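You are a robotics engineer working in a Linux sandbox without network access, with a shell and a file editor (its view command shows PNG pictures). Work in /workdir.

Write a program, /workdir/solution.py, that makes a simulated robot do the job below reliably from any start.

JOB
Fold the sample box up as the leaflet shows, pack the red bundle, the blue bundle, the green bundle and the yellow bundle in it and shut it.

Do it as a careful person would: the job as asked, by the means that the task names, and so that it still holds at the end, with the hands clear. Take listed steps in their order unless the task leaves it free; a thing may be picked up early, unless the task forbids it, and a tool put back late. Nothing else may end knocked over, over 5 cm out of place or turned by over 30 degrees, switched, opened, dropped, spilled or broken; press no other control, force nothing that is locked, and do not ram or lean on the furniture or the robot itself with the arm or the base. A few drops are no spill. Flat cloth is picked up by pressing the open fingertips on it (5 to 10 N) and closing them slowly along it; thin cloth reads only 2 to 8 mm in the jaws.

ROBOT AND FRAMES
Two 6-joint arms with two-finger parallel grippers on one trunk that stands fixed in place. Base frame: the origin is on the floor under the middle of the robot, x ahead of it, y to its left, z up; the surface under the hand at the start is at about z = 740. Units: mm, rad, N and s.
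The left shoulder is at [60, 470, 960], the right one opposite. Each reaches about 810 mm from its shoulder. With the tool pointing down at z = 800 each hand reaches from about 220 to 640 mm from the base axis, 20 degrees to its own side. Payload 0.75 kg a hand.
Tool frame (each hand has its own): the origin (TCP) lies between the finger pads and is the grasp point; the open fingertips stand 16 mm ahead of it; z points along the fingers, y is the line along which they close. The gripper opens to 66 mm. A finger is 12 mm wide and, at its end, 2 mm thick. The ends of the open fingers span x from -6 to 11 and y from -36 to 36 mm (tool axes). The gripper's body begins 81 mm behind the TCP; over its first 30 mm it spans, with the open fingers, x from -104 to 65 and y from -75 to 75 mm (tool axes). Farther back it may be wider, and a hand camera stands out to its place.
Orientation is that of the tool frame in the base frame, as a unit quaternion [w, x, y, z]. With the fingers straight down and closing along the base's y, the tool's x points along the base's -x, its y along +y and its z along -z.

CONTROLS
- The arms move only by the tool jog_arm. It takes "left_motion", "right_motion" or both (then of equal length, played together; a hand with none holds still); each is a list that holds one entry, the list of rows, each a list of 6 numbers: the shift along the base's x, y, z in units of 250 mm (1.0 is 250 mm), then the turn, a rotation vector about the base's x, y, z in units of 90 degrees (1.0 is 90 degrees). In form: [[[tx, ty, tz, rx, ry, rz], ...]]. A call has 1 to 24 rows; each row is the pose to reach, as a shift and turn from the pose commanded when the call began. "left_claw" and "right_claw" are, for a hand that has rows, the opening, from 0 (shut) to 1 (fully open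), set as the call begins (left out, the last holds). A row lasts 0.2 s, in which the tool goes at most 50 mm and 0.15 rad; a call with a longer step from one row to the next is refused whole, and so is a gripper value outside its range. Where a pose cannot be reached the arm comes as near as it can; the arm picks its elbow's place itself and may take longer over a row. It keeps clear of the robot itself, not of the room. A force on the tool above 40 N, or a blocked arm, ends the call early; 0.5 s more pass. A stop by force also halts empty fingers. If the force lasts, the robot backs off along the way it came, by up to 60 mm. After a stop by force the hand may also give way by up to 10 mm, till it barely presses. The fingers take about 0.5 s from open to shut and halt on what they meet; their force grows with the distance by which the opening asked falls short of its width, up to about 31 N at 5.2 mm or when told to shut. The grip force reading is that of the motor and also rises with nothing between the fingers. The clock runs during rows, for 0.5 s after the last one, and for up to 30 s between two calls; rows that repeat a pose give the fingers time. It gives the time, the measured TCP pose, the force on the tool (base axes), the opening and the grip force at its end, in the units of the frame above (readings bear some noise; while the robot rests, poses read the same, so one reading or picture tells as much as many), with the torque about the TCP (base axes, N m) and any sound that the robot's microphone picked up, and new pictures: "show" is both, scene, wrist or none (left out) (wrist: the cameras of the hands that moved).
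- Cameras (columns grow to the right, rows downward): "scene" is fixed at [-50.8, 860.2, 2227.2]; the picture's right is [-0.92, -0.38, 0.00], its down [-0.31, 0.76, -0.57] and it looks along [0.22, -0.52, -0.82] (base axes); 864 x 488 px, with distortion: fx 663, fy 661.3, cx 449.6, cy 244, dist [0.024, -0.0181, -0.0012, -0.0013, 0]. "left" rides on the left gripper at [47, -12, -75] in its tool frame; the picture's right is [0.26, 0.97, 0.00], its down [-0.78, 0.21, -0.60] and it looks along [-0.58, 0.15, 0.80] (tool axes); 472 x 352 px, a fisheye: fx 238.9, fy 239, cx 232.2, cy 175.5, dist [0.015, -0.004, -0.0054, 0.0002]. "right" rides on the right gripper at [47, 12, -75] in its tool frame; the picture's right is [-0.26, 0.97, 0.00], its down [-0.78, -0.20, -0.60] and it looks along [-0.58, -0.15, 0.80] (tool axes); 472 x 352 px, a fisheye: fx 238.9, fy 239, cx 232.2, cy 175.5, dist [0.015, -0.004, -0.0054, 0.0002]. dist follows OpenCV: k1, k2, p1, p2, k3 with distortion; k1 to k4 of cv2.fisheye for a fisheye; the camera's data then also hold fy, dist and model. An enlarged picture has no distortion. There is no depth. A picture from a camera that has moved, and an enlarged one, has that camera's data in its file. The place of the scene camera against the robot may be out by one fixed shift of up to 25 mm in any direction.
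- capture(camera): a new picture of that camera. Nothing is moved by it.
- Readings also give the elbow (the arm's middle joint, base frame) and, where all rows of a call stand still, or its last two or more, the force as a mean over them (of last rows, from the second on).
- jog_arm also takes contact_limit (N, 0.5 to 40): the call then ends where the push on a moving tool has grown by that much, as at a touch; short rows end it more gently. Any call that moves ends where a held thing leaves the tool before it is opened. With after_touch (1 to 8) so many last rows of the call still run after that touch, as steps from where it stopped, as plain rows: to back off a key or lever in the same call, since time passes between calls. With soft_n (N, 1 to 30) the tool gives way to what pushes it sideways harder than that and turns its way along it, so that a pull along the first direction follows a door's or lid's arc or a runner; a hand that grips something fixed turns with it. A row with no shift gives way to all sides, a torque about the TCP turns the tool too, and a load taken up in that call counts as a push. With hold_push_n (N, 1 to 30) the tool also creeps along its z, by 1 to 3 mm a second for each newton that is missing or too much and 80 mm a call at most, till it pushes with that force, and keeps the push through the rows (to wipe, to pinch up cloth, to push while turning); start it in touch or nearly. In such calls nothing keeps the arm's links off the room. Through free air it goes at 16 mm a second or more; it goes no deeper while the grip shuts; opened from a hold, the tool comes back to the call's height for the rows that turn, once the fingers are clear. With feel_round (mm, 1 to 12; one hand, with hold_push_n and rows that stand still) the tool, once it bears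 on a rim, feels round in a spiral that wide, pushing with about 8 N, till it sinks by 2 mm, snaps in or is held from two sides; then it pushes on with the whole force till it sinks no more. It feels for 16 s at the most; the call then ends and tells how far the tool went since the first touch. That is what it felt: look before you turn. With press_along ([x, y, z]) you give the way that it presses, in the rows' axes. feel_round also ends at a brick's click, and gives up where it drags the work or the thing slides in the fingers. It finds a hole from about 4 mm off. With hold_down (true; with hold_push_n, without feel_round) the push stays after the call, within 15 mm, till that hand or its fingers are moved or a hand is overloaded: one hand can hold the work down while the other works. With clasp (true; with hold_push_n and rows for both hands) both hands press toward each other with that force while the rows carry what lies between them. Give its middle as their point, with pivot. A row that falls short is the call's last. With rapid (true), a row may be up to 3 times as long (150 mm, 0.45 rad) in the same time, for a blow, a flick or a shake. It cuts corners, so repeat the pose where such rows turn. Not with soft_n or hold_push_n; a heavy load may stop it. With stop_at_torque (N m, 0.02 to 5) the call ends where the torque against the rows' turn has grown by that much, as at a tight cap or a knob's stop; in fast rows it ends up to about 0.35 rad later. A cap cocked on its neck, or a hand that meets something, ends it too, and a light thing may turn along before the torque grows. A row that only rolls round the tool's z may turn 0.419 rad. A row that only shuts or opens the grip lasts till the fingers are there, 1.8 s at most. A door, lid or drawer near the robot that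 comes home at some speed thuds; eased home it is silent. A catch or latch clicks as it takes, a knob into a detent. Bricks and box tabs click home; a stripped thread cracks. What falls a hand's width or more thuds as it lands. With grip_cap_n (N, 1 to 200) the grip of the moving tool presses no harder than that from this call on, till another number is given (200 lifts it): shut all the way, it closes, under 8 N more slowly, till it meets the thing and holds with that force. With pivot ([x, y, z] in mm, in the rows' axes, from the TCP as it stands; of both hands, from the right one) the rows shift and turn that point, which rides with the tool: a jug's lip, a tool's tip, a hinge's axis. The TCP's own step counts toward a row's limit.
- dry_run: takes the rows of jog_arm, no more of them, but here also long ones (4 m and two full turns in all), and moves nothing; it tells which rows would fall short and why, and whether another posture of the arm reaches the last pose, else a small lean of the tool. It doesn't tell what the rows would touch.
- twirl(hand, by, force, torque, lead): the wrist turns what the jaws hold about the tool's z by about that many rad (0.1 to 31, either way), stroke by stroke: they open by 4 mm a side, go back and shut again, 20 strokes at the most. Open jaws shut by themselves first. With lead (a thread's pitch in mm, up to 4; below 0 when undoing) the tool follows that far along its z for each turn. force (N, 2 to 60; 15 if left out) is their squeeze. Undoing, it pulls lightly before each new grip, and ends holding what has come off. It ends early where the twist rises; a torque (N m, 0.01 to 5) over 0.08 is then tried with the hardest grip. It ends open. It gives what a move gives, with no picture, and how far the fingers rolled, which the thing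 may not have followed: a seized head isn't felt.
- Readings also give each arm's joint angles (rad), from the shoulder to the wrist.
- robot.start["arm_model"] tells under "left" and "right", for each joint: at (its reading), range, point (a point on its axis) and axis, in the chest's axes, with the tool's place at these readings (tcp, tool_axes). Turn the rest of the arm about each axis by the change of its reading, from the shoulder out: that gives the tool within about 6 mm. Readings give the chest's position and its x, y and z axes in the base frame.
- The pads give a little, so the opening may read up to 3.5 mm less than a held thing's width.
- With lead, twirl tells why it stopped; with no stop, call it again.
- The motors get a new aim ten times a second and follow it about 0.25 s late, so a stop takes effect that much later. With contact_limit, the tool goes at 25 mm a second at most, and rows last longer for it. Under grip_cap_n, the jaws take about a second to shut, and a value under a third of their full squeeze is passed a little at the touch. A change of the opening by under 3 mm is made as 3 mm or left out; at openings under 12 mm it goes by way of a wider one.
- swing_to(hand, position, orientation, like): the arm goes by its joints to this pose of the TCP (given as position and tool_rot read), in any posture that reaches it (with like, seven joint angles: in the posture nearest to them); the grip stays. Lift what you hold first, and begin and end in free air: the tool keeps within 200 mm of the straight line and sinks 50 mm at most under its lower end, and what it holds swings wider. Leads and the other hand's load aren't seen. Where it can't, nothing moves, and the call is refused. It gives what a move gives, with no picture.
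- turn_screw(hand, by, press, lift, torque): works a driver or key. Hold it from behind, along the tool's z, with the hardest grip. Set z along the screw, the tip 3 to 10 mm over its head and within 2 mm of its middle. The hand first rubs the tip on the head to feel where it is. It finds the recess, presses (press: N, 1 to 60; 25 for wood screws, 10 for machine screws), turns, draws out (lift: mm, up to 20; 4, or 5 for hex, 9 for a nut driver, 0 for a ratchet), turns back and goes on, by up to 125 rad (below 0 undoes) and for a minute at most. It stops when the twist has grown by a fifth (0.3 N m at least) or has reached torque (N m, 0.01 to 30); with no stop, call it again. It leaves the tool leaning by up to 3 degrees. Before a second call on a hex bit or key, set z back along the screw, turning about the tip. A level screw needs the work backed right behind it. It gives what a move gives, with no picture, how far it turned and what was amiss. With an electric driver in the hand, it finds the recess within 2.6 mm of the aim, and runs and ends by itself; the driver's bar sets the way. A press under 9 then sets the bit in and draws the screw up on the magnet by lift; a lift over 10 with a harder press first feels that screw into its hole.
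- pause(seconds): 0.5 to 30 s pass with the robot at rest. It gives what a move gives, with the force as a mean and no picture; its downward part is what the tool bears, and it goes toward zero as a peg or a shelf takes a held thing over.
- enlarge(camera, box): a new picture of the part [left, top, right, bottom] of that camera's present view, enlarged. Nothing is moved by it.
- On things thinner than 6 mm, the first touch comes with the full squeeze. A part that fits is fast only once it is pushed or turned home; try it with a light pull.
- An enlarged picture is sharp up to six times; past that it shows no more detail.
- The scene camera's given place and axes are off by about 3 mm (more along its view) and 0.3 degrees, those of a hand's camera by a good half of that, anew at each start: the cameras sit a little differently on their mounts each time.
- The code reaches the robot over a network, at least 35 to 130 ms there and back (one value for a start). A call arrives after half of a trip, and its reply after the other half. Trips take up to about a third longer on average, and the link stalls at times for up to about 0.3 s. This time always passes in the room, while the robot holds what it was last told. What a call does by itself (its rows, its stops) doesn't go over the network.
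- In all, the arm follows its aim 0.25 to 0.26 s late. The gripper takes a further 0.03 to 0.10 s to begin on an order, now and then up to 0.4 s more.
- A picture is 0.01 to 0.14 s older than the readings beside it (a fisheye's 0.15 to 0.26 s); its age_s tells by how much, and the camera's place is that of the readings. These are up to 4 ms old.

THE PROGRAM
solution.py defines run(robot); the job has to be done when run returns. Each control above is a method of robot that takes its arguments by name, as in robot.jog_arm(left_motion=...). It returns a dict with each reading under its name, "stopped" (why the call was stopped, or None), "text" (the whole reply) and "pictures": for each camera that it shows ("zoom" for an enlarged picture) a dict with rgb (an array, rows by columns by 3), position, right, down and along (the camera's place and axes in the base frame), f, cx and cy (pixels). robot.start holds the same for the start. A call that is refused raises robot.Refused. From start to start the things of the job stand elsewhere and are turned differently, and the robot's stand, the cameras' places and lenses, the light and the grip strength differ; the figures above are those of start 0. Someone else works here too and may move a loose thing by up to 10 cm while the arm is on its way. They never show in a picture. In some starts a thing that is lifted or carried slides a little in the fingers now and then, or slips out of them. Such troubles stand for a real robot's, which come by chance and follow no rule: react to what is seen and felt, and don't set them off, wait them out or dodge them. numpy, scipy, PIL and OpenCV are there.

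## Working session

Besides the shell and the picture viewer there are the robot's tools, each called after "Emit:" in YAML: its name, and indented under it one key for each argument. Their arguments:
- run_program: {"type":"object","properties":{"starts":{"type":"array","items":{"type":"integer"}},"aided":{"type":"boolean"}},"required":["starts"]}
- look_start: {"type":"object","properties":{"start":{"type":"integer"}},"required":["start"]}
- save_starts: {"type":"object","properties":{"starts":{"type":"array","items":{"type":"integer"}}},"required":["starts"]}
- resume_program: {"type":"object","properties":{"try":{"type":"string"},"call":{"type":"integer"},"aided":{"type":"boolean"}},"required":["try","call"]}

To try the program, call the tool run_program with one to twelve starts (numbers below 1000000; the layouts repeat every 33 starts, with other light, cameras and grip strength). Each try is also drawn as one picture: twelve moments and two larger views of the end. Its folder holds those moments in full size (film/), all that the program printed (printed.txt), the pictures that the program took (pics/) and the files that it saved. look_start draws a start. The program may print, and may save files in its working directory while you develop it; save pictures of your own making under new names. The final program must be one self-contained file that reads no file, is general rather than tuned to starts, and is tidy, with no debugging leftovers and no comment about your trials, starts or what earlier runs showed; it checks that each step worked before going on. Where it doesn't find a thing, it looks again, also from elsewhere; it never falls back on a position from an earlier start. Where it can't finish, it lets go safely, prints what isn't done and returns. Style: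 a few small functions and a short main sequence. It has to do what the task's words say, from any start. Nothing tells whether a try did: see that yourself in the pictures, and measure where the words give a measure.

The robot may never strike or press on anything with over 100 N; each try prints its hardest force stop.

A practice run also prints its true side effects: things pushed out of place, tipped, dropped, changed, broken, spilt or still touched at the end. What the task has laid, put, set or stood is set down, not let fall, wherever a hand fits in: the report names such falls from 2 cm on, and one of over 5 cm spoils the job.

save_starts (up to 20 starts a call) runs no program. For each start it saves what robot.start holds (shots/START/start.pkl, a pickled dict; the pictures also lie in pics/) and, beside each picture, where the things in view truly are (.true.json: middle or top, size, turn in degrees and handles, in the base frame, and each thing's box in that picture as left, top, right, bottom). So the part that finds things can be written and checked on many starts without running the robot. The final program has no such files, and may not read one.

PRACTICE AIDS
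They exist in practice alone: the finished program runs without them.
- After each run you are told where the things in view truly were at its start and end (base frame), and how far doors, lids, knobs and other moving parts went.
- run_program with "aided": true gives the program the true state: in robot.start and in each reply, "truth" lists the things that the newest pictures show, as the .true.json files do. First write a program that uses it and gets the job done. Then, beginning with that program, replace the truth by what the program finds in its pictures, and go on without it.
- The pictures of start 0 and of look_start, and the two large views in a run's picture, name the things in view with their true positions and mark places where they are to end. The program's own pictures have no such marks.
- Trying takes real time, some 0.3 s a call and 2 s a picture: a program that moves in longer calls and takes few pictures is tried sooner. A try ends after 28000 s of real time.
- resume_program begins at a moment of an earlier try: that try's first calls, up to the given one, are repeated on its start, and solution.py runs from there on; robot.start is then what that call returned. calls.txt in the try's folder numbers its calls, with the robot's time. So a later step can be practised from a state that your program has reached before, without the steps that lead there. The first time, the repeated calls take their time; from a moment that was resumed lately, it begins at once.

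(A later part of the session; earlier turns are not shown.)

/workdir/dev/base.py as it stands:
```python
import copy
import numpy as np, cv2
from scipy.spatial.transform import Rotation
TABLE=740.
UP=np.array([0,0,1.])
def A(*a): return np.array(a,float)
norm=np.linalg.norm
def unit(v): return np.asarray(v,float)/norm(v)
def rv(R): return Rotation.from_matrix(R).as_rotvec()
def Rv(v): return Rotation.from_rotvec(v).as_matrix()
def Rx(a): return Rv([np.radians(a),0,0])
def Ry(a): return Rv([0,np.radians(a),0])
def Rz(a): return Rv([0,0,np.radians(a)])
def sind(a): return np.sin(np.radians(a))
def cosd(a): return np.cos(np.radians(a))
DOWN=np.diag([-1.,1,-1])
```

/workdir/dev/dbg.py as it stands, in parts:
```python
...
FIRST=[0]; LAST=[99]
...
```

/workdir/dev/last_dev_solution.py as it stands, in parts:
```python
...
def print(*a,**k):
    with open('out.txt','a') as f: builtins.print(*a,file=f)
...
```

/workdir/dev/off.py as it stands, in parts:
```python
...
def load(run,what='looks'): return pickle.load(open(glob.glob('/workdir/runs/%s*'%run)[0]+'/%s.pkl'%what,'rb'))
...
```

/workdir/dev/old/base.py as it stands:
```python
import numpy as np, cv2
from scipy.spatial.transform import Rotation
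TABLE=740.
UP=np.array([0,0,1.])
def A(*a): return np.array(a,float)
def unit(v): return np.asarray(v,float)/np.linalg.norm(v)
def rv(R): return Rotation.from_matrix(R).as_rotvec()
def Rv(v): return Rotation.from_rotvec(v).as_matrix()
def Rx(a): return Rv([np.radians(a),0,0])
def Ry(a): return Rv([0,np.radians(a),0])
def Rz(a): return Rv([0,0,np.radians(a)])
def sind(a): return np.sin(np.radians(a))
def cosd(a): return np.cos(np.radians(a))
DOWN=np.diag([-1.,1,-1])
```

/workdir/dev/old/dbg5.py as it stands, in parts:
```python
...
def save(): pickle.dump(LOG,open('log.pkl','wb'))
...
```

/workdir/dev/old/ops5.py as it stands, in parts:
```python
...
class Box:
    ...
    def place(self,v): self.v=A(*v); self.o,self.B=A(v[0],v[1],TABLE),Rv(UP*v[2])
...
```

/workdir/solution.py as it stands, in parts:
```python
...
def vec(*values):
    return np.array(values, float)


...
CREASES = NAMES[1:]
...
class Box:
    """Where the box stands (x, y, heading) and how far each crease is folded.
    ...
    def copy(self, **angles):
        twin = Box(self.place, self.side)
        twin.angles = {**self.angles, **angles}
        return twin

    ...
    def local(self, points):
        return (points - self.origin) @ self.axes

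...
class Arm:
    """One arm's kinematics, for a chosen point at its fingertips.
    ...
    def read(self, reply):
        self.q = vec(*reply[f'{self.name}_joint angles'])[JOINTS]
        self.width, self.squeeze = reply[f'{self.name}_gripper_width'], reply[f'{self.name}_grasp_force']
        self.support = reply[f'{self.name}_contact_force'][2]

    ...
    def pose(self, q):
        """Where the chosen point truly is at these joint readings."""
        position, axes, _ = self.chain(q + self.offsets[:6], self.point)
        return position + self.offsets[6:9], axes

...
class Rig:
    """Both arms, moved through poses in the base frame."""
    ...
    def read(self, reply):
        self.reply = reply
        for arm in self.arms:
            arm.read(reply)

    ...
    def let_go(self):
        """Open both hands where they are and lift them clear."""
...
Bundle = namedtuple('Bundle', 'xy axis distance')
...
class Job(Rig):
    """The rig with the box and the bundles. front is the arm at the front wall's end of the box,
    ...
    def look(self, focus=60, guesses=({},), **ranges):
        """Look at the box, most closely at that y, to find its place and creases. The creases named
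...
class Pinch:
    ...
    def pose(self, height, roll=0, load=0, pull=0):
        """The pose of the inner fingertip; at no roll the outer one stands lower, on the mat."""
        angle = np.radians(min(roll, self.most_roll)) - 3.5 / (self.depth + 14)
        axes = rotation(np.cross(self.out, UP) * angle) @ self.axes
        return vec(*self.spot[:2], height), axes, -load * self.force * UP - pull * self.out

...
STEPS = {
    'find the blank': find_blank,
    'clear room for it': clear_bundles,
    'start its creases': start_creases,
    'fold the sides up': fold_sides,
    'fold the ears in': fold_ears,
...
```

View /tmp/sheet0.png

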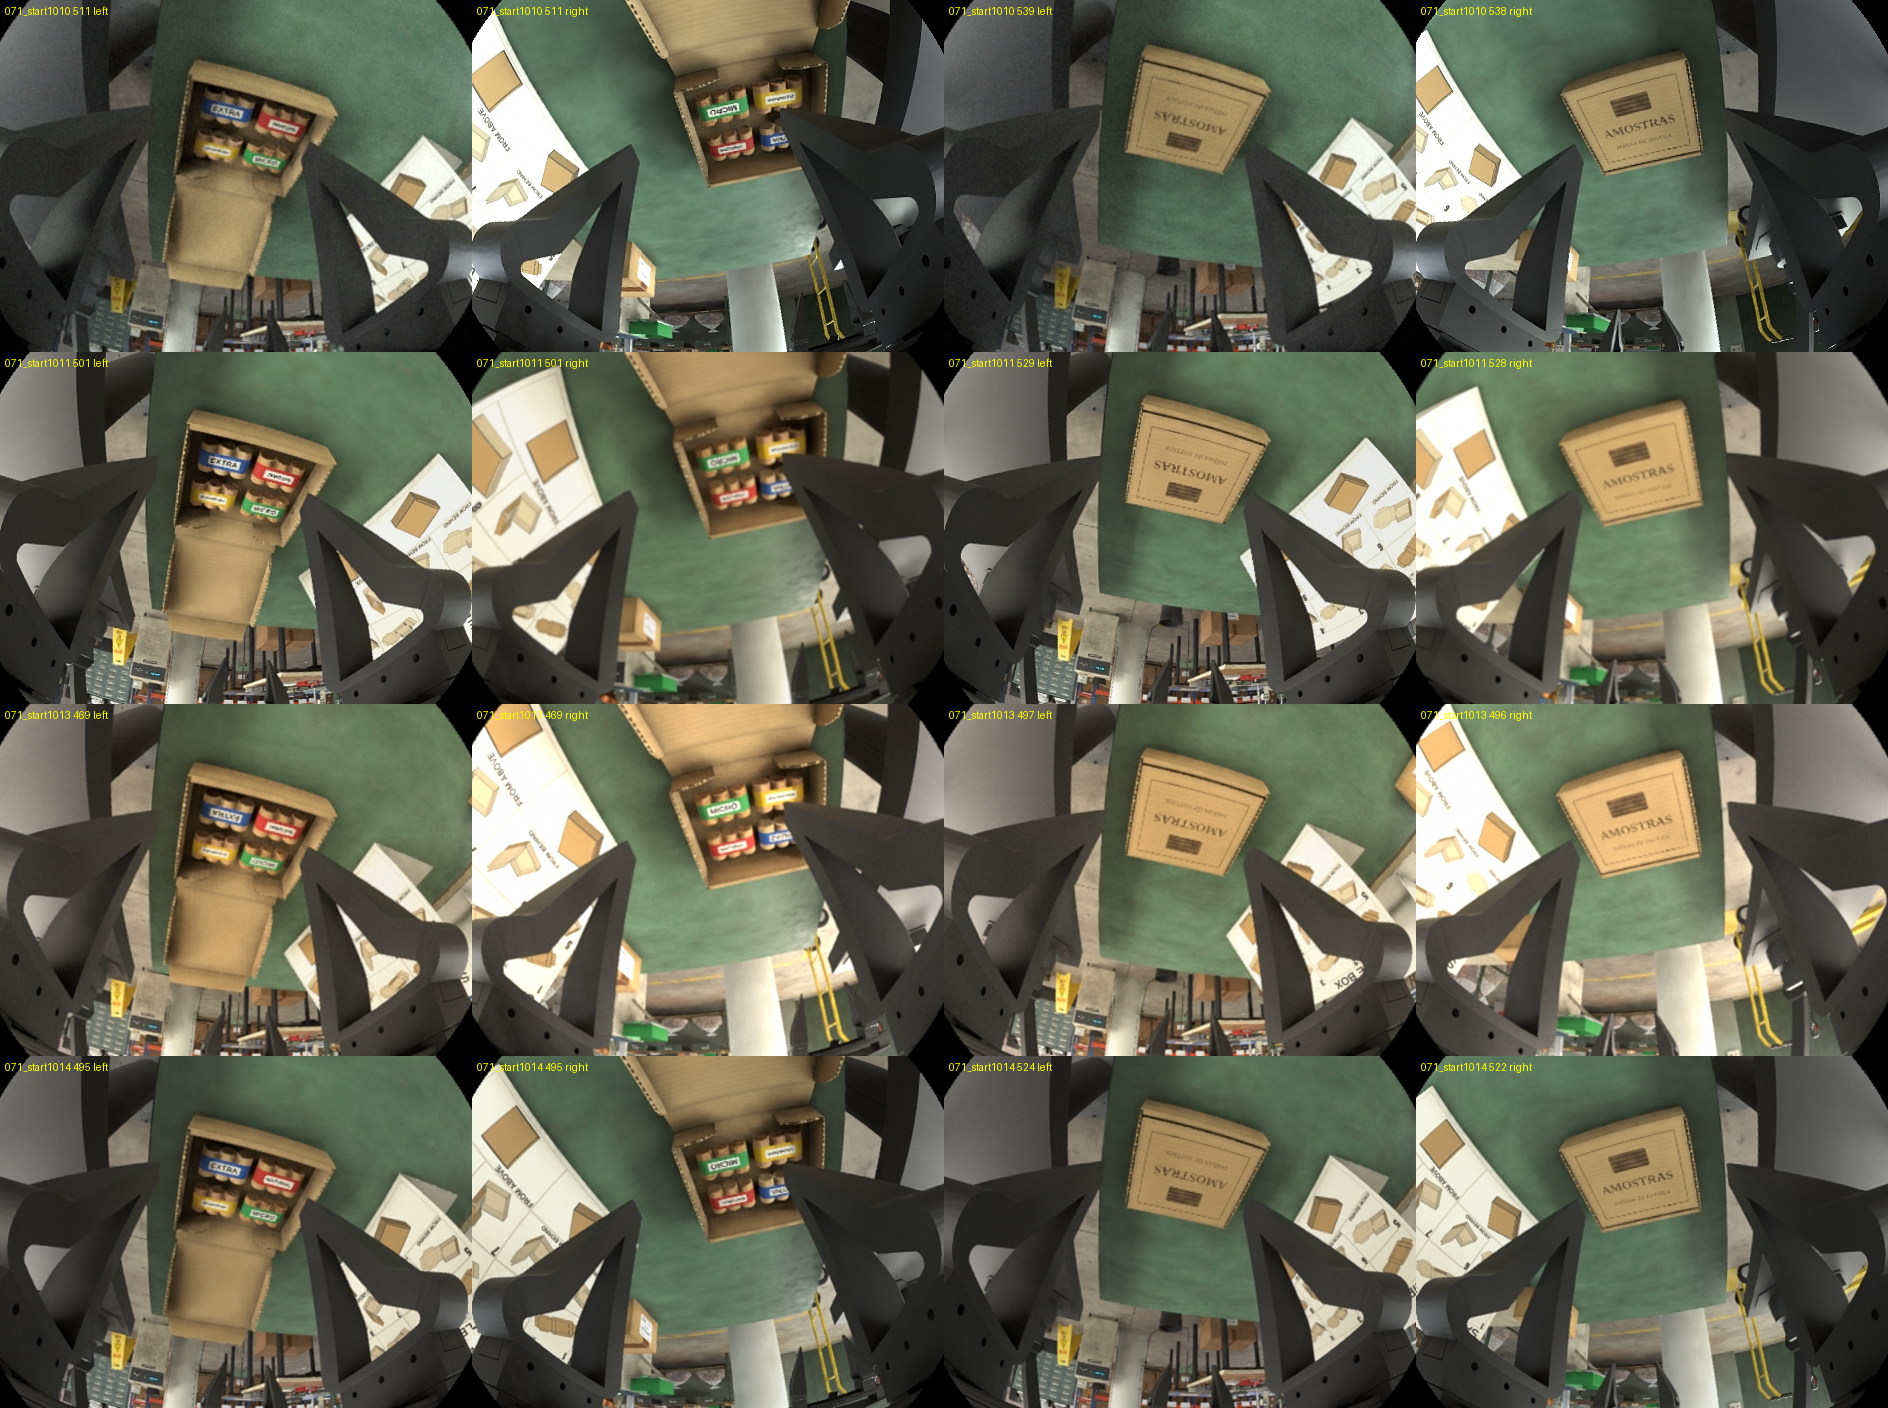

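View /tmp/sheet1.png

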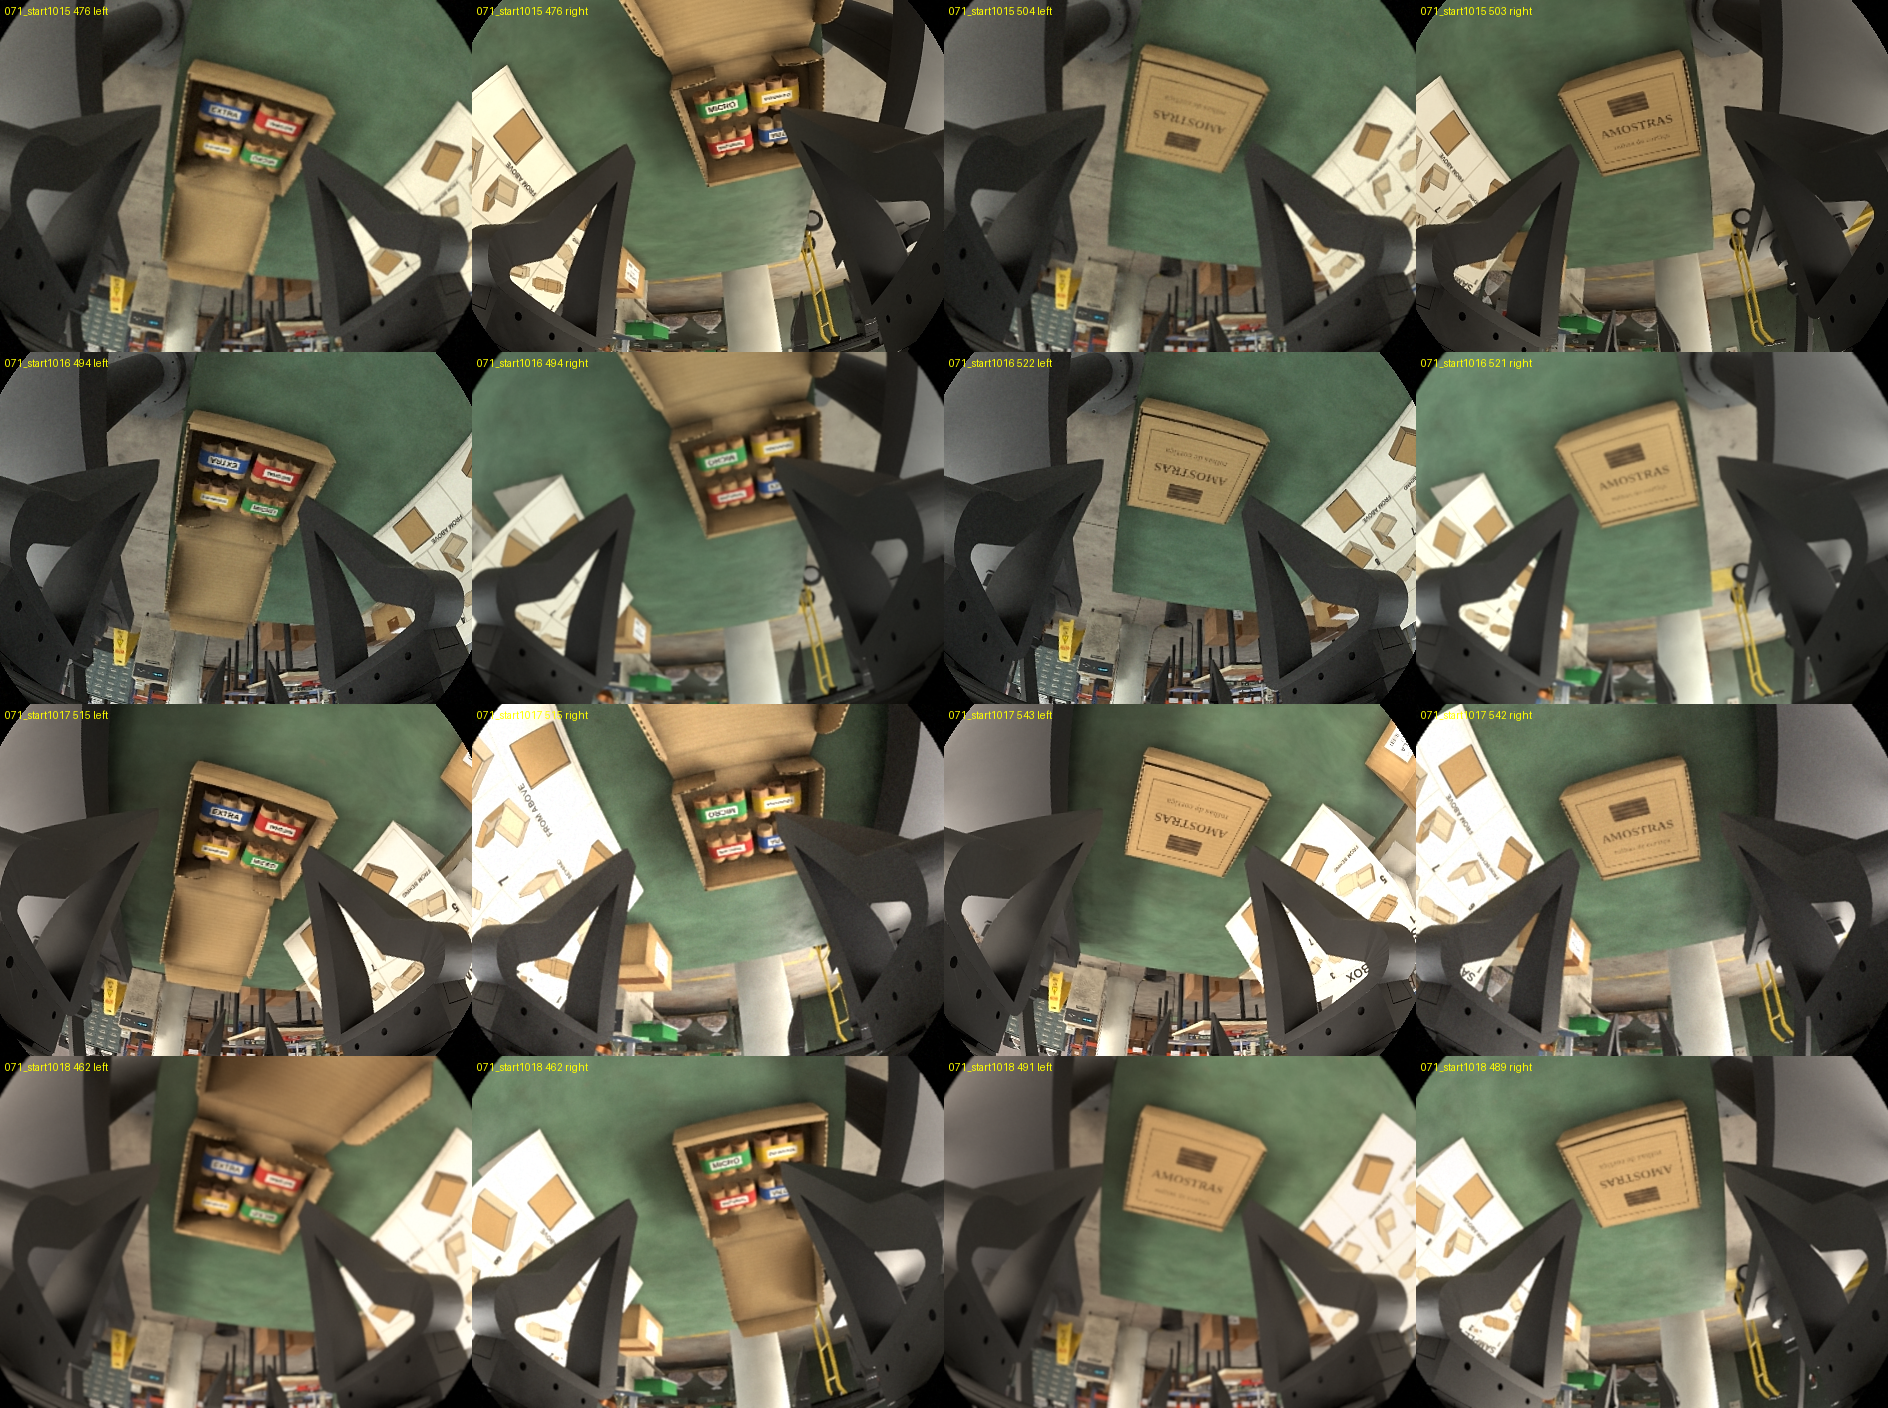

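View /tmp/sheet2.png

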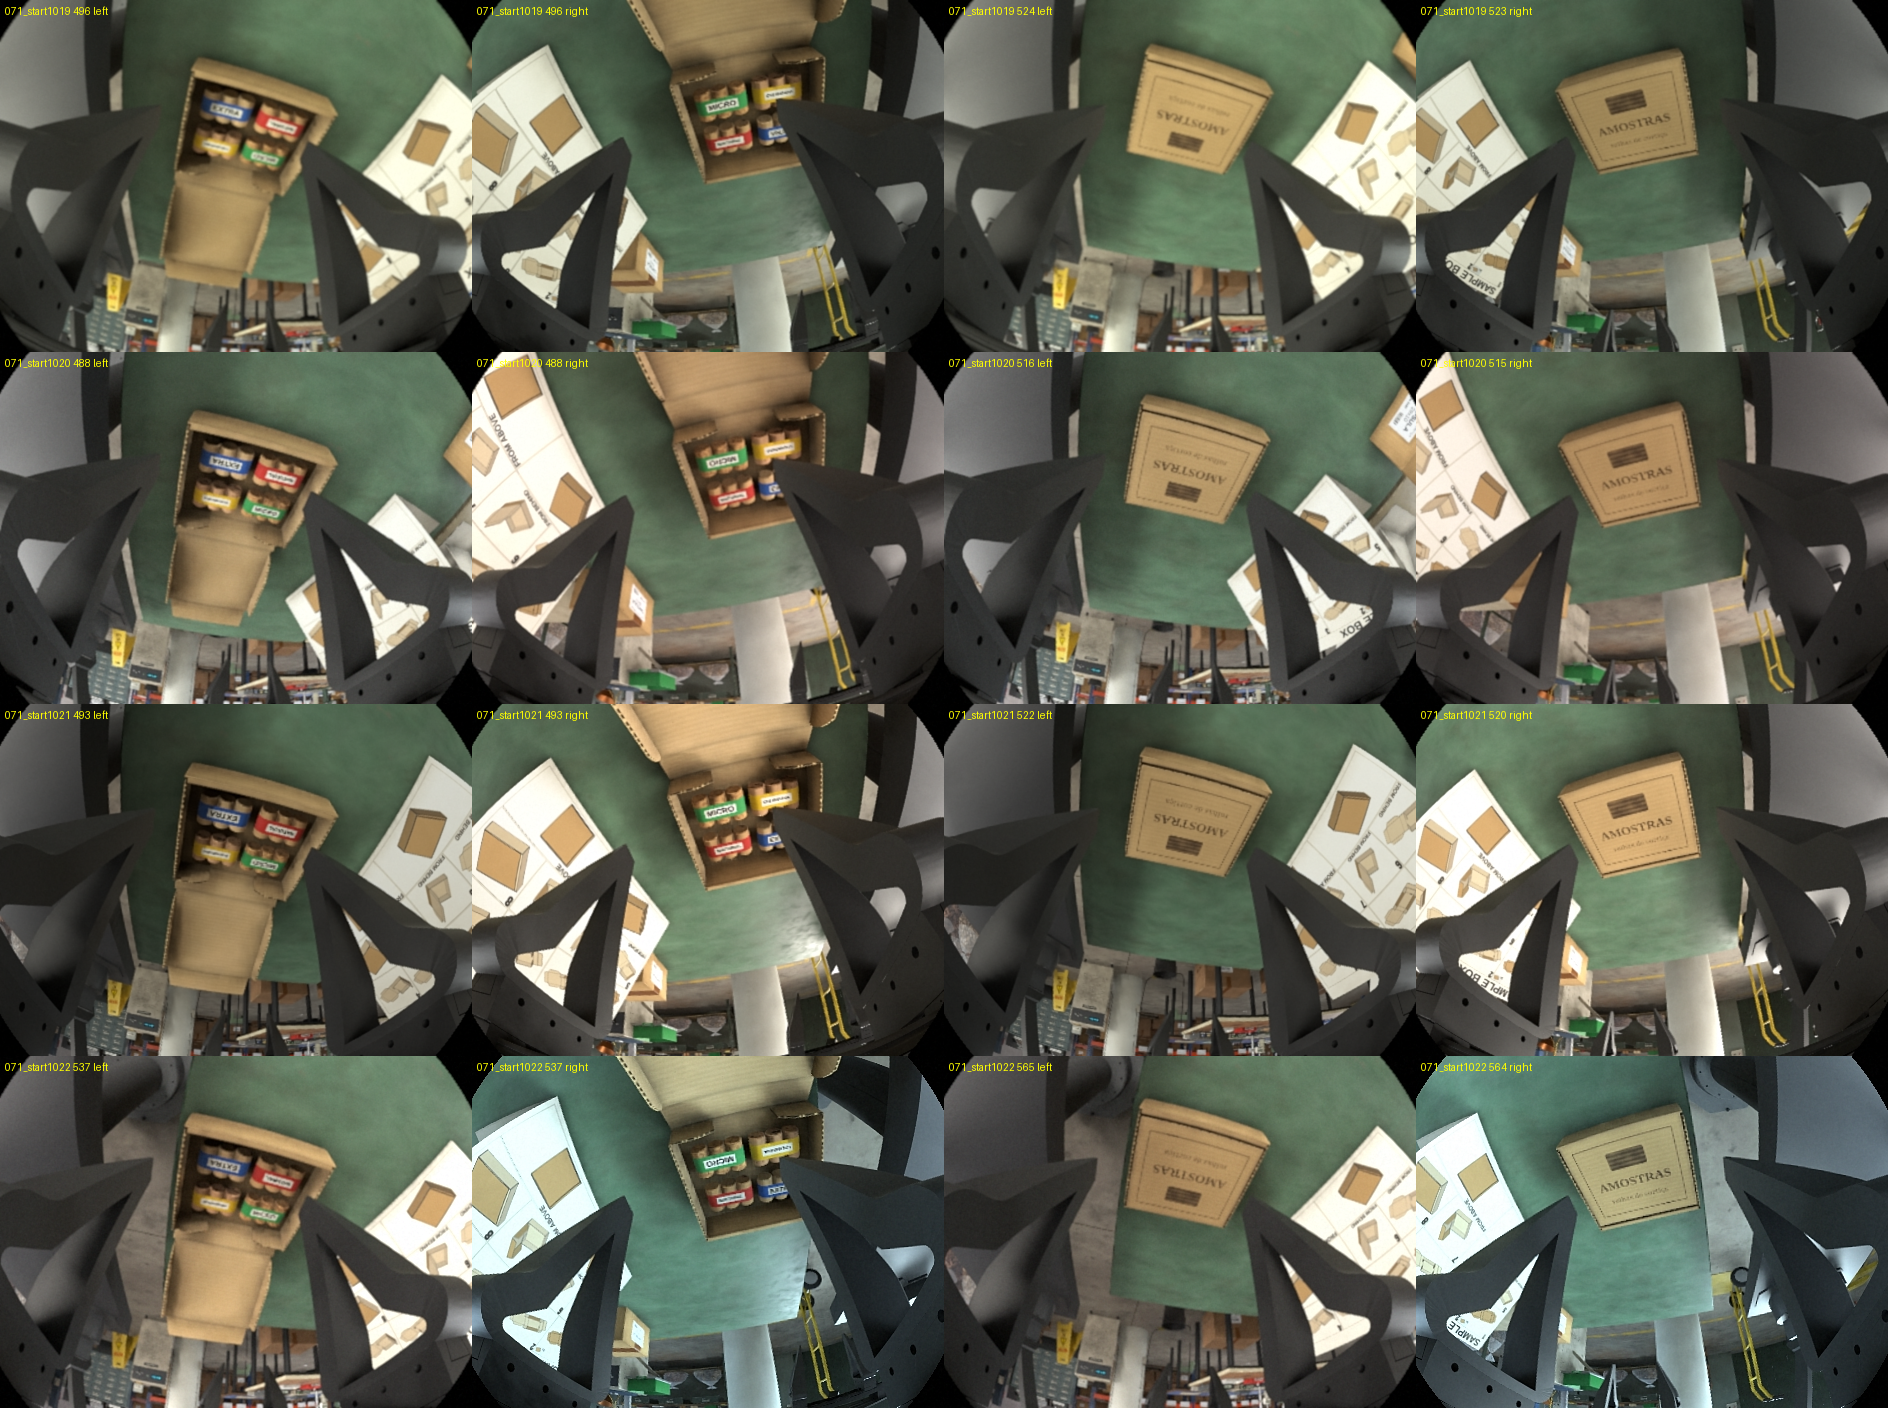

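```bash
cd /workdir; ls pics dev | head -80; find . -iname '*leaf*' | head; ls runs | head -80 | tr '\n' ' '
```

```text
dev:
arm.py
base.py
cmp.py
dbg.py
e1.py
fake.py
g1.py
g2.py
j1.py
j2.py
job.py
kin.py
last_dev_solution.py
lg.py
main.py
mk.sh
mkr.sh
model.py
off.py
old
ops.py
pack.py
pr.sh
prs.sh
replay.py
see.py
sheet.py
sm.sh
sub.py
t1.py
top.py
tr.py
v4.py
v5.py
v6.py
v7.py
v8.py
v9.py
viz.py
x1.py

pics:
003_start1 004_start13 005_start13 006_start0 007_start0 007_start13 008_start0 008_start13 009_start0 010_start0 011_start0 012_start0 013_start0 014_start0 015_start0 016_start0 017_start0 018_start0 019_start0 020_start0 021_start0 022_start0 023_start0 024_start0 025_start0 026_start13 027_start13 028_start13 029_start13 030_start1 030_start14 030_start22 031_start1 031_start22 032_start22 033_start22 034_start22 035_start22 036_start22 037_start22 038_start22 039_start22 040_start22 041_start22 042_start22 043_start22 044_start22 045_start22 046_start22 047_start22 048_start22 049_start22 050_start22 051_start22 052_start22 053_start22 054_start22 055_start22 056_start22 057_start22 058_start0 058_start22 059_start0 059_start22 060_start0 060_start23 060_start28 061_start0 062_start0 062_start23 062_start28 063_start23 064_start23 065_start33 065_start35 065_start37 065_start41 065_start43 065_start61 066_start37 
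```

```bash
cd /workdir; ls runs/003_start1/pics runs/004_start13/pics runs/005_start13/pics | grep -v json | head -60; ls /tmp/*.png | head -60
```

```text
runs/003_start1/pics:
000_left.png
000_right.png
000_scene.png
001_zoom.png
002_zoom.png
003_zoom.png
004_zoom.png
005_zoom.png

runs/004_start13/pics:
000_left.png
000_right.png
000_scene.png
001_zoom.png
002_zoom.png
003_zoom.png
004_zoom.png
005_zoom.png

runs/005_start13/pics:
000_left.png
000_right.png
000_scene.png
001_left.png
001_right.png
001_scene.png
002_zoom.png
003_zoom.png
004_zoom.png
005_zoom.png
006_left.png
008_left.png
017_left.png
017_scene.png
/tmp/a.png
/tmp/m0.png
/tmp/m1.png
/tmp/sheet0.png
/tmp/sheet1.png
/tmp/sheet2.png
```

```bash
cd /workdir; python3 - <<'E'
from PIL import Image
import glob
fs=sorted(glob.glob('runs/003_start1/pics/*zoom.png'))+sorted(glob.glob('runs/004_start13/pics/*zoom.png'))+sorted(glob.glob('runs/005_start13/pics/*zoom.png'))
s=Image.new('RGB',(5*240,3*180))
for i,f in enumerate(fs):
    im=Image.open(f); print(f,im.size); im.thumbnail((240,180)); s.paste(im,(240*(i%5),180*(i//5)))
s.save('/tmp/a.png')
E
```

```text
runs/003_start1/pics/001_zoom.png (864, 486)
runs/003_start1/pics/002_zoom.png (864, 486)
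runs/003_start1/pics/003_zoom.png (864, 486)
runs/003_start1/pics/004_zoom.png (864, 486)
runs/003_start1/pics/005_zoom.png (864, 486)
runs/004_start13/pics/001_zoom.png (864, 486)
runs/004_start13/pics/002_zoom.png (864, 486)
runs/004_start13/pics/003_zoom.png (864, 486)
runs/004_start13/pics/004_zoom.png (864, 486)
runs/004_start13/pics/005_zoom.png (864, 486)
runs/005_start13/pics/002_zoom.png (864, 486)
runs/005_start13/pics/003_zoom.png (864, 486)
runs/005_start13/pics/004_zoom.png (864, 486)
runs/005_start13/pics/005_zoom.png (864, 486)
```

View /tmp/a.png

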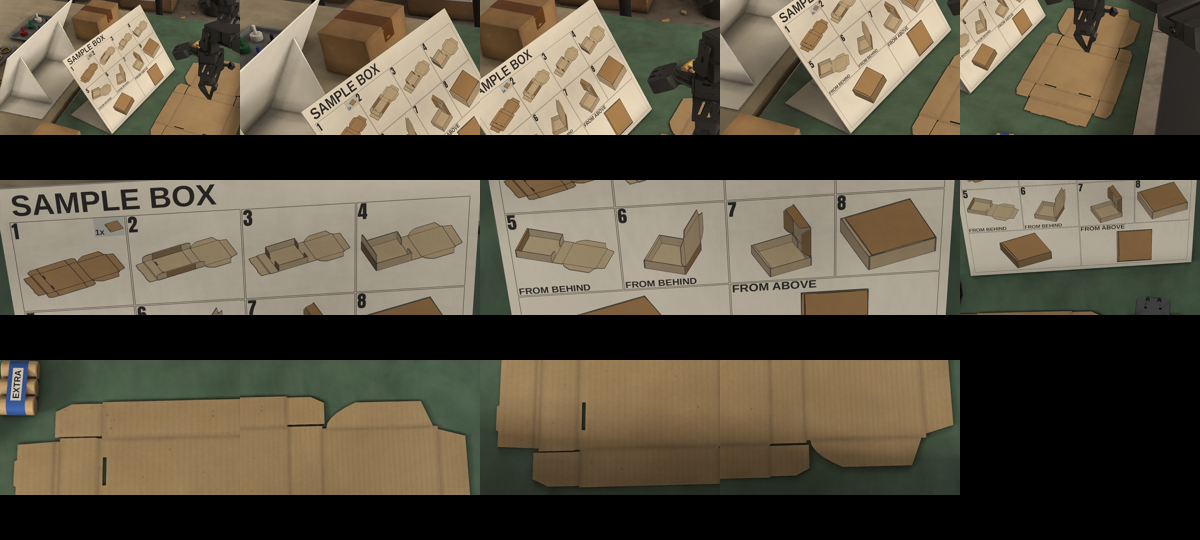

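```bash
cd /workdir; mkdir -p src/v1 && cp src/*.py src/v1/; cat dev/mk.sh; cat dev/dbg.py | head -90; cat dev/sub.py; tail -3 runs/071_start1010/calls.txt | cut -c1-200
```

```text
#!/bin/bash
# usage: mk.sh 'settings' [RUN:CALL]
cd /workdir/dev; cat base.py model.py arm.py see.py job.py ops.py pack.py main.py dbg.py > ../solution.py; echo "$1" >> ../solution.py
[ -n "$2" ] && python3 - "$2" >> ../solution.py <<'Q'
import base64,sys,pickle,glob
r,n=sys.argv[1].split(':'); b=[l[3] for l in pickle.load(open(glob.glob('../runs/%s*'%r)[0]+'/log.pkl','rb')) if l[2]==int(n)][0]
print('CK=%r'%base64.b64encode(b))
Q
python3 -m py_compile ../solution.py; python3 -m pyflakes ../solution.py 2>/dev/null
import builtins, pickle, base64, time, zlib, sys
np.set_printoptions(precision=1, suppress=True, linewidth=200)
def print(*a,**k):
    with open('out.txt','a') as f: builtins.print(*a,file=f)
SHORT={'right side':'RS','left side':'LS','right front ear':'RF','left front ear':'LF','right back ear':'RB','left back ear':'LB','front wall':'FW','wall top':'WT','inner wall':'IW','back wall':'BW','lid':'LD','right lid wing':'RW','left lid wing':'LW','lid flap':'FL'}
JOB=[None]; DEC=[0]
def truth(r):
    T={}; flip=hasattr(JOB[0],'box') and JOB[0].box.side<0
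    for t in r.get('truth',[]):
        if t['name']=='sample box': T['box']=(t['centre'],t['yaw'],t['tilt'])
        n=SHORT.get(t['name'][11:])
        if n: T[{'L':'R','R':'L'}[n[0]]+n[1] if flip and n[0] in 'LR' and n!='LD' else n]=t['now']
    return T
def tt(r,names=HINGES):
    T=truth(r); return ' '.join(f'{k}={T[k]:.{DEC[0]}f}' for k in names if k in T)+(' %.0f,%.0f,%.0f y%.0f t%.0f'%(*T['box'][0],T['box'][1]%360,T['box'][2]) if 'box' in T else '')
def bt(r,found):
    B=[t for t in r.get('truth',[]) if t['name']=='bundle']; s=''
    for c,f in found.items():
        s+=' %s %.0f,%.0f,%.0f'%(c[0],f[0],f[1],f[2]%180)
        if B:
            t=min(B,key=lambda t:norm(t['centre'][:2]-f[:2])); s+='(%.0f,%.0f,%.0f)'%(*(f[:2]-t['centre'][:2]),(f[2]-t['yaw']+90)%180-90)
    return s
NCALL=[0]; LOG=[]; VERB=[0]; LOOKS=[]; TRUST=[1]
def state(g):
    d={k:v for k,v in vars(g).items() if k not in('robot','reply','views_of_box','arms','front','back','box')}
    return zlib.compress(pickle.dumps(dict(d=d,arms=[vars(a) for a in g.arms],box=vars(g.box) if hasattr(g,'box') else None,n=NCALL[0])))
def restore(robot):
    S=pickle.loads(zlib.decompress(base64.b64decode(CK))); g=Job.__new__(Job); vars(g).update(S['d']); g.robot=robot; g.arms=[]
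    for v in S['arms']: a=Arm.__new__(Arm); vars(a).update(v); g.arms.append(a)
    g.box=Box.__new__(Box); vars(g.box).update(S['box']); g.front,g.back=g.arms[::g.box.side]; g.read(robot.start); NCALL[0]=S['n']; JOB[0]=g
    return g
PARTS=[((-25,25),(-75,75),(-115,-90)),((40,62),(-35,35),(-108,-88)),((-117,-45),(-21,21),(-152,-112)),((-30,30),(-40,40),(-215,-115)),((-12,15),(-45,45),(-90,-45))]
PTS=np.array([[x,y,z] for b in PARTS for x in np.linspace(*b[0],4) for y in np.linspace(*b[1],7) for z in np.linspace(*b[2],4)])
def clearance(g):
    F=[]
    for a in g.arms:
        p,R=a.pose(a.q); F.append((p-R@a.point,R))
    best=1e9
    for (p,R),(q,Q) in(F,F[::-1]):
        X=(PTS@R.T+p-q)@Q
        for b in PARTS:
            b=np.array(b); best=min(best,norm(X-np.clip(X,b[:,0],b[:,1]),axis=1).min())
    return best
_call=Rig.call
def _c(self,name,**k):
    if NCALL[0] and hasattr(self,'box') and name=='pause': LOG[-1][3]=state(self)
    err=None
    try: _call(self,name,**k)
    except Failed as e: err=e
    r=self.reply; NCALL[0]+=1; s=''
    if hasattr(self,'box') and name=='jog_arm':
        for a in self.arms:
            if a.name+'_motion' in k:
                p=a.pose(a.q)[0]; B=self.box.B
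                s+='%s %.1f,%.1f,%.1f e %.1f,%.1f,%.1f F %.0f,%.0f,%.0f w%.0f  '%(a.name[0],*self.box.local(p),*((p-a.pose(a.goal)[0])@B),*(A(*r[a.name+'_contact_force'])@B),a.width)
        if clearance(self)<5: print('   CLOSE',NCALL[0],round(clearance(self)))
    LOG.append([name,{a:b for a,b in r.items() if a not in('pictures','text')},NCALL[0],None,s,truth(r)])
    snd=[l for l in r.get('text','').split('\n') if l.startswith('heard')]
    if snd: print('   SOUND',NCALL[0],snd)
    if err: raise err
Rig.call=_c
_move=Rig.move
def _m(self,*a,**k):
    if NCALL[0] and LOG and hasattr(self,'box'): LOG[-1][3]=state(self)
    return _move(self,*a,**k)
Rig.move=_m
def looked(job,keep,before,ranges):
    box=job.box; T={**LOG[-2][5],**truth(job.reply)}; s='   look %d %.0f,%.0f,%.1f'%(NCALL[0],*box.place[:2],np.degrees(box.place[2])%360)
    LOOKS.append(dict(n=NCALL[0],views=[(n,{**p,'rgb':cv2.imencode('.png',p['rgb'])[1]},e,ax,c) for n,p,e,ax,c in keep],before=before,ranges=ranges,side=box.side,truth=T,after=(box.place,dict(box.ang))))
    if 'box' in T: s+=' d(%.1f,%.1f,%.1f)'%(*(box.place[:2]-T['box'][0][:2]),(np.degrees(box.place[2])-T['box'][1]+180)%360-180)+(' TILT %d'%T['box'][2] if T['box'][2]>1 else '')
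    for n in HINGES:
        if n in ranges or abs(T.get(n,box.ang[n])-box.ang[n])>6: s+=' %s=%.0f'%(n,box.ang[n])+('/%.0f'%T[n] if n in T else '')
        if TRUST[0]==0 and n in T: box.ang[n]=T[n]
    print(s)
VIEWS=[]
_views=Rig.views
def _v(self,paths,**o):
    V=_views(self,paths,**o)
    if sys._getframe(1).f_code.co_name not in('look','calibrate'): VIEWS.append(dict(n=NCALL[0],views=[(v.arm.name,{**v.pic,'rgb':cv2.imencode('.png',v.pic['rgb'])[1]},v.eye,v.axes,v.arm.cast) for v in V],truth=self.reply.get('truth',[])))
    return V
Rig.views=_v
FIRST=[0]; LAST=[99]
def run(robot):
    t0=time.time()
    if FIRST[0]: job=restore(robot); LOG.append([0,0,NCALL[0],None,'',{}])
    else: job=JOB[0]=Job(robot)
    try:
        if 'EXP' in globals(): return EXP(job)
        if FIRST[0]: job.look()
        for i,step in list(enumerate(STEPS))[FIRST[0]:LAST[0]]:
def sub(f,a,b,n=1):
    s=open(f).read(); assert s.count(a)>=1,(f,a); open(f,'w').write(s.replace(a,b) if n==0 else s.replace(a,b,n))
def block(f,a,b,new):
    s=open(f).read(); i=s.index(a); j=s.index(b,i+1) if b else len(s); open(f,'w').write(s[:i]+new+s[j:])
481 1033.7 s jog_arm
482 1038.3 s jog_arm
483 1040.1 s jog_arm
```

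```bash
mkdir -p /workdir/dev2; cd /workdir/dev2; cp ../dev/sub.py .; sed -n 90,120p ../dev/dbg.py; cat > tail.py <<'E'


import builtins, pickle, base64, zlib, traceback
np.set_printoptions(precision=1, suppress=True, linewidth=200)
def print(*a):
    with open('out.txt','a') as f: builtins.print(*a,file=f)
SHORT={'right side':'near_side','left side':'far_side','right front ear':'near_front_ear','left front ear':'far_front_ear','right back ear':'near_back_ear','left back ear':'far_back_ear','front wall':'front_wall','wall top':'wall_top','inner wall':'inner_wall','back wall':'back_wall','lid':'lid','right lid wing':'near_wing','left lid wing':'far_wing','lid flap':'flap'}
NCALL=[0]; LOG=[]; STATES={}; FIRST=0; LAST=99; CK=None; EXP=None
def truth(job):
    T={}
    for t in job.reply.get('truth',[]):
        if t['name']=='sample box': T['box']=(t['centre'],t['yaw'],t['tilt'])
        n=SHORT.get(t['name'][11:])
        if n and job.box and job.box.side<0: n=n.replace('near','X').replace('far','near').replace('X','far')
        if n: T[n]=t['now']; T[n+'@']=t['centre']
    return T
def state(g):
    d={k:v for k,v in vars(g).items() if k not in('robot','reply','views_of_box','arms','front','back','box')}
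    d['bundles']={k:tuple(v) for k,v in g.bundles.items()}
    return zlib.compress(pickle.dumps(dict(d=d,arms=[vars(a) for a in g.arms],box=vars(g.box),n=NCALL[0])))
def restore(robot):
    S=pickle.loads(zlib.decompress(base64.b64decode(CK))); g=Job.__new__(Job); vars(g).update(S['d']); g.robot=robot; g.arms=[]; g.views_of_box=[]
    g.bundles={k:Bundle(*v) for k,v in g.bundles.items()}
    for v in S['arms']: a=Arm.__new__(Arm); vars(a).update(v); g.arms.append(a)
    g.box=Box.__new__(Box); vars(g.box).update(S['box']); g.front,g.back=g.arms[::g.box.side]; g.read(robot.start); NCALL[0]=S['n']
    return g
PARTS=[((-25,25),(-75,75),(-115,-90)),((40,62),(-35,35),(-108,-88)),((-117,-45),(-21,21),(-152,-112)),((-30,30),(-40,40),(-215,-115)),((-12,15),(-45,45),(-90,-45))]
PTS=np.array([[x,y,z] for b in PARTS for x in np.linspace(*b[0],4) for y in np.linspace(*b[1],7) for z in np.linspace(*b[2],4)])
def clearance(g):
    F=[]
    for a in g.arms:
        p,R=a.pose(a.q); F.append((p-R@a.point,R))
    best=1e9
    for (p,R),(q,Q) in(F,F[::-1]):
        X=(PTS@R.T+p-q)@Q
        for b in PARTS:
            b=np.array(b); best=min(best,norm(X-np.clip(X,b[:,0],b[:,1]),axis=1).min())
    return best
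_call=Rig.call
def _c(self,name,**k):
    err=None
    try: _call(self,name,**k)
    except Failed as e: err=e
    r=self.reply; NCALL[0]+=1; s=''
    if self.box and name=='jog_arm':
        for a in self.arms:
            if a.name+'_motion' in k:
                p=a.pose(a.q)[0]; B=self.box.axes
                s+='%s %.0f,%.0f,%.0f e %.0f,%.0f,%.0f F %.0f,%.0f,%.0f w%.0f  '%(a.name[0],*self.box.local(p),*((p-a.pose(a.goal)[0])@B),*(vec(*r[a.name+'_contact_force'])@B),a.width)
        if clearance(self)<5: print('   CLOSE',NCALL[0],round(clearance(self)))
    LOG.append((NCALL[0],name,s,truth(self)))
    snd=[l for l in r.get('text','').split('\n') if l.startswith('heard')]
    if snd: print('   SOUND',NCALL[0],snd)
    if err: raise err
Rig.call=_c
_look=Job.look; LOOKS=[]
def _l(job,focus=60,guesses=({},),**ranges):
    before=job.box.copy()
    _look(job,focus,guesses,**ranges)
    box=job.box; T={}
    for l in LOG[-3:]: T.update(l[3])
    s='   look %d %.0f,%.0f,%.1f'%(NCALL[0],*box.place[:2],np.degrees(box.place[2])%360)
    if 'box' in T: s+=' d(%.1f,%.1f,%.1f)'%(*(box.place[:2]-T['box'][0][:2]),(np.degrees(box.place[2])-T['box'][1]+180)%360-180)+(' TILT %d'%T['box'][2] if T['box'][2]>1 else '')
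    for n in CREASES:
        if n in ranges or abs(T.get(n,box.angles[n])-box.angles[n])>6: s+=' %s=%.0f'%(n,box.angles[n])+('/%.0f'%T[n] if n in T else '')
    print(s); STATES[NCALL[0]]=state(job)
Job.look=_l
def run(robot):
    job=restore(robot) if CK else Job(robot)
    try:
        if CK: job.look()
        if EXP: return EXP(job)
        for name,step in list(STEPS.items())[FIRST:LAST]:
            print('STEP',name,NCALL[0]); step(job)
        builtins.print('ok',NCALL[0])
    except Failed as why:
        job.let_go(); print('FAILED',why); builtins.print('FAILED',why)
    except Exception:
        builtins.print(traceback.format_exc())
    finally:
        pickle.dump(dict(log=LOG,states=STATES),open('log.pkl','wb'))
E
cat > mk.sh <<'E'
#!/bin/bash
# usage: mk.sh 'settings' [RUN:CALL]
cd /workdir/src; cat [1-6]_*.py ../dev2/tail.py > ../solution.py; echo "$1" >> ../solution.py
[ -n "$2" ] && python3 - "$2" >> ../solution.py <<'Q'
import base64,sys,pickle,glob
r,n=sys.argv[1].split(':'); print('CK=%r'%base64.b64encode(pickle.load(open(glob.glob('../runs/%s*'%r)[0]+'/log.pkl','rb'))['states'][int(n)]))
Q
python3 -m py_compile ../solution.py
E
cat > lg.py <<'E'
import sys,glob,pickle
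L=pickle.load(open(glob.glob('/workdir/runs/%s*'%sys.argv[1])[0]+'/log.pkl','rb'))['log']
names=sys.argv[4].split(',') if len(sys.argv)>4 else ['back_wall','lid','near_wing','far_wing','flap']
for n,name,s,T in L:
    if int(sys.argv[2])<=n<=int(sys.argv[3]):
        print(n,name[:3],s,' '.join('%s=%.0f'%(''.join(w[0] for w in k.split('_')),T[k]) for k in names if k in T),'box %.0f,%.0f,%.0f y%.0f t%.0f'%(*T['box'][0],T['box'][1]%360,T['box'][2]) if 'box' in T else '')
E
chmod +x mk.sh; ./mk.sh '
def to_lid(job): move_box(job,"lid")
STEPS=dict(list(STEPS.items())[:6],to_lid=to_lid)'; tail -3 ../solution.py
```

```text
        for i,step in list(enumerate(STEPS))[FIRST[0]:LAST[0]]:
            print('==',i,step.__name__,'call',NCALL[0],'t',round(job.reply['t'])); step(job)
        print('DONE',tt(job.reply))
    except Failed as e: print('FAILED',e,tt(job.reply))
    finally:
        if hasattr(job,'box'): LOG[-1][3]=state(job)
        pickle.dump(LOG,open('log.pkl','wb')); pickle.dump(LOOKS,open('looks.pkl','wb')); pickle.dump(VIEWS,open('views.pkl','wb')); print('wall',round(time.time()-t0),'calls',NCALL[0],'t',round(job.reply['t']))

def to_lid(job): move_box(job,"lid")
STEPS=dict(list(STEPS.items())[:6],to_lid=to_lid)
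```

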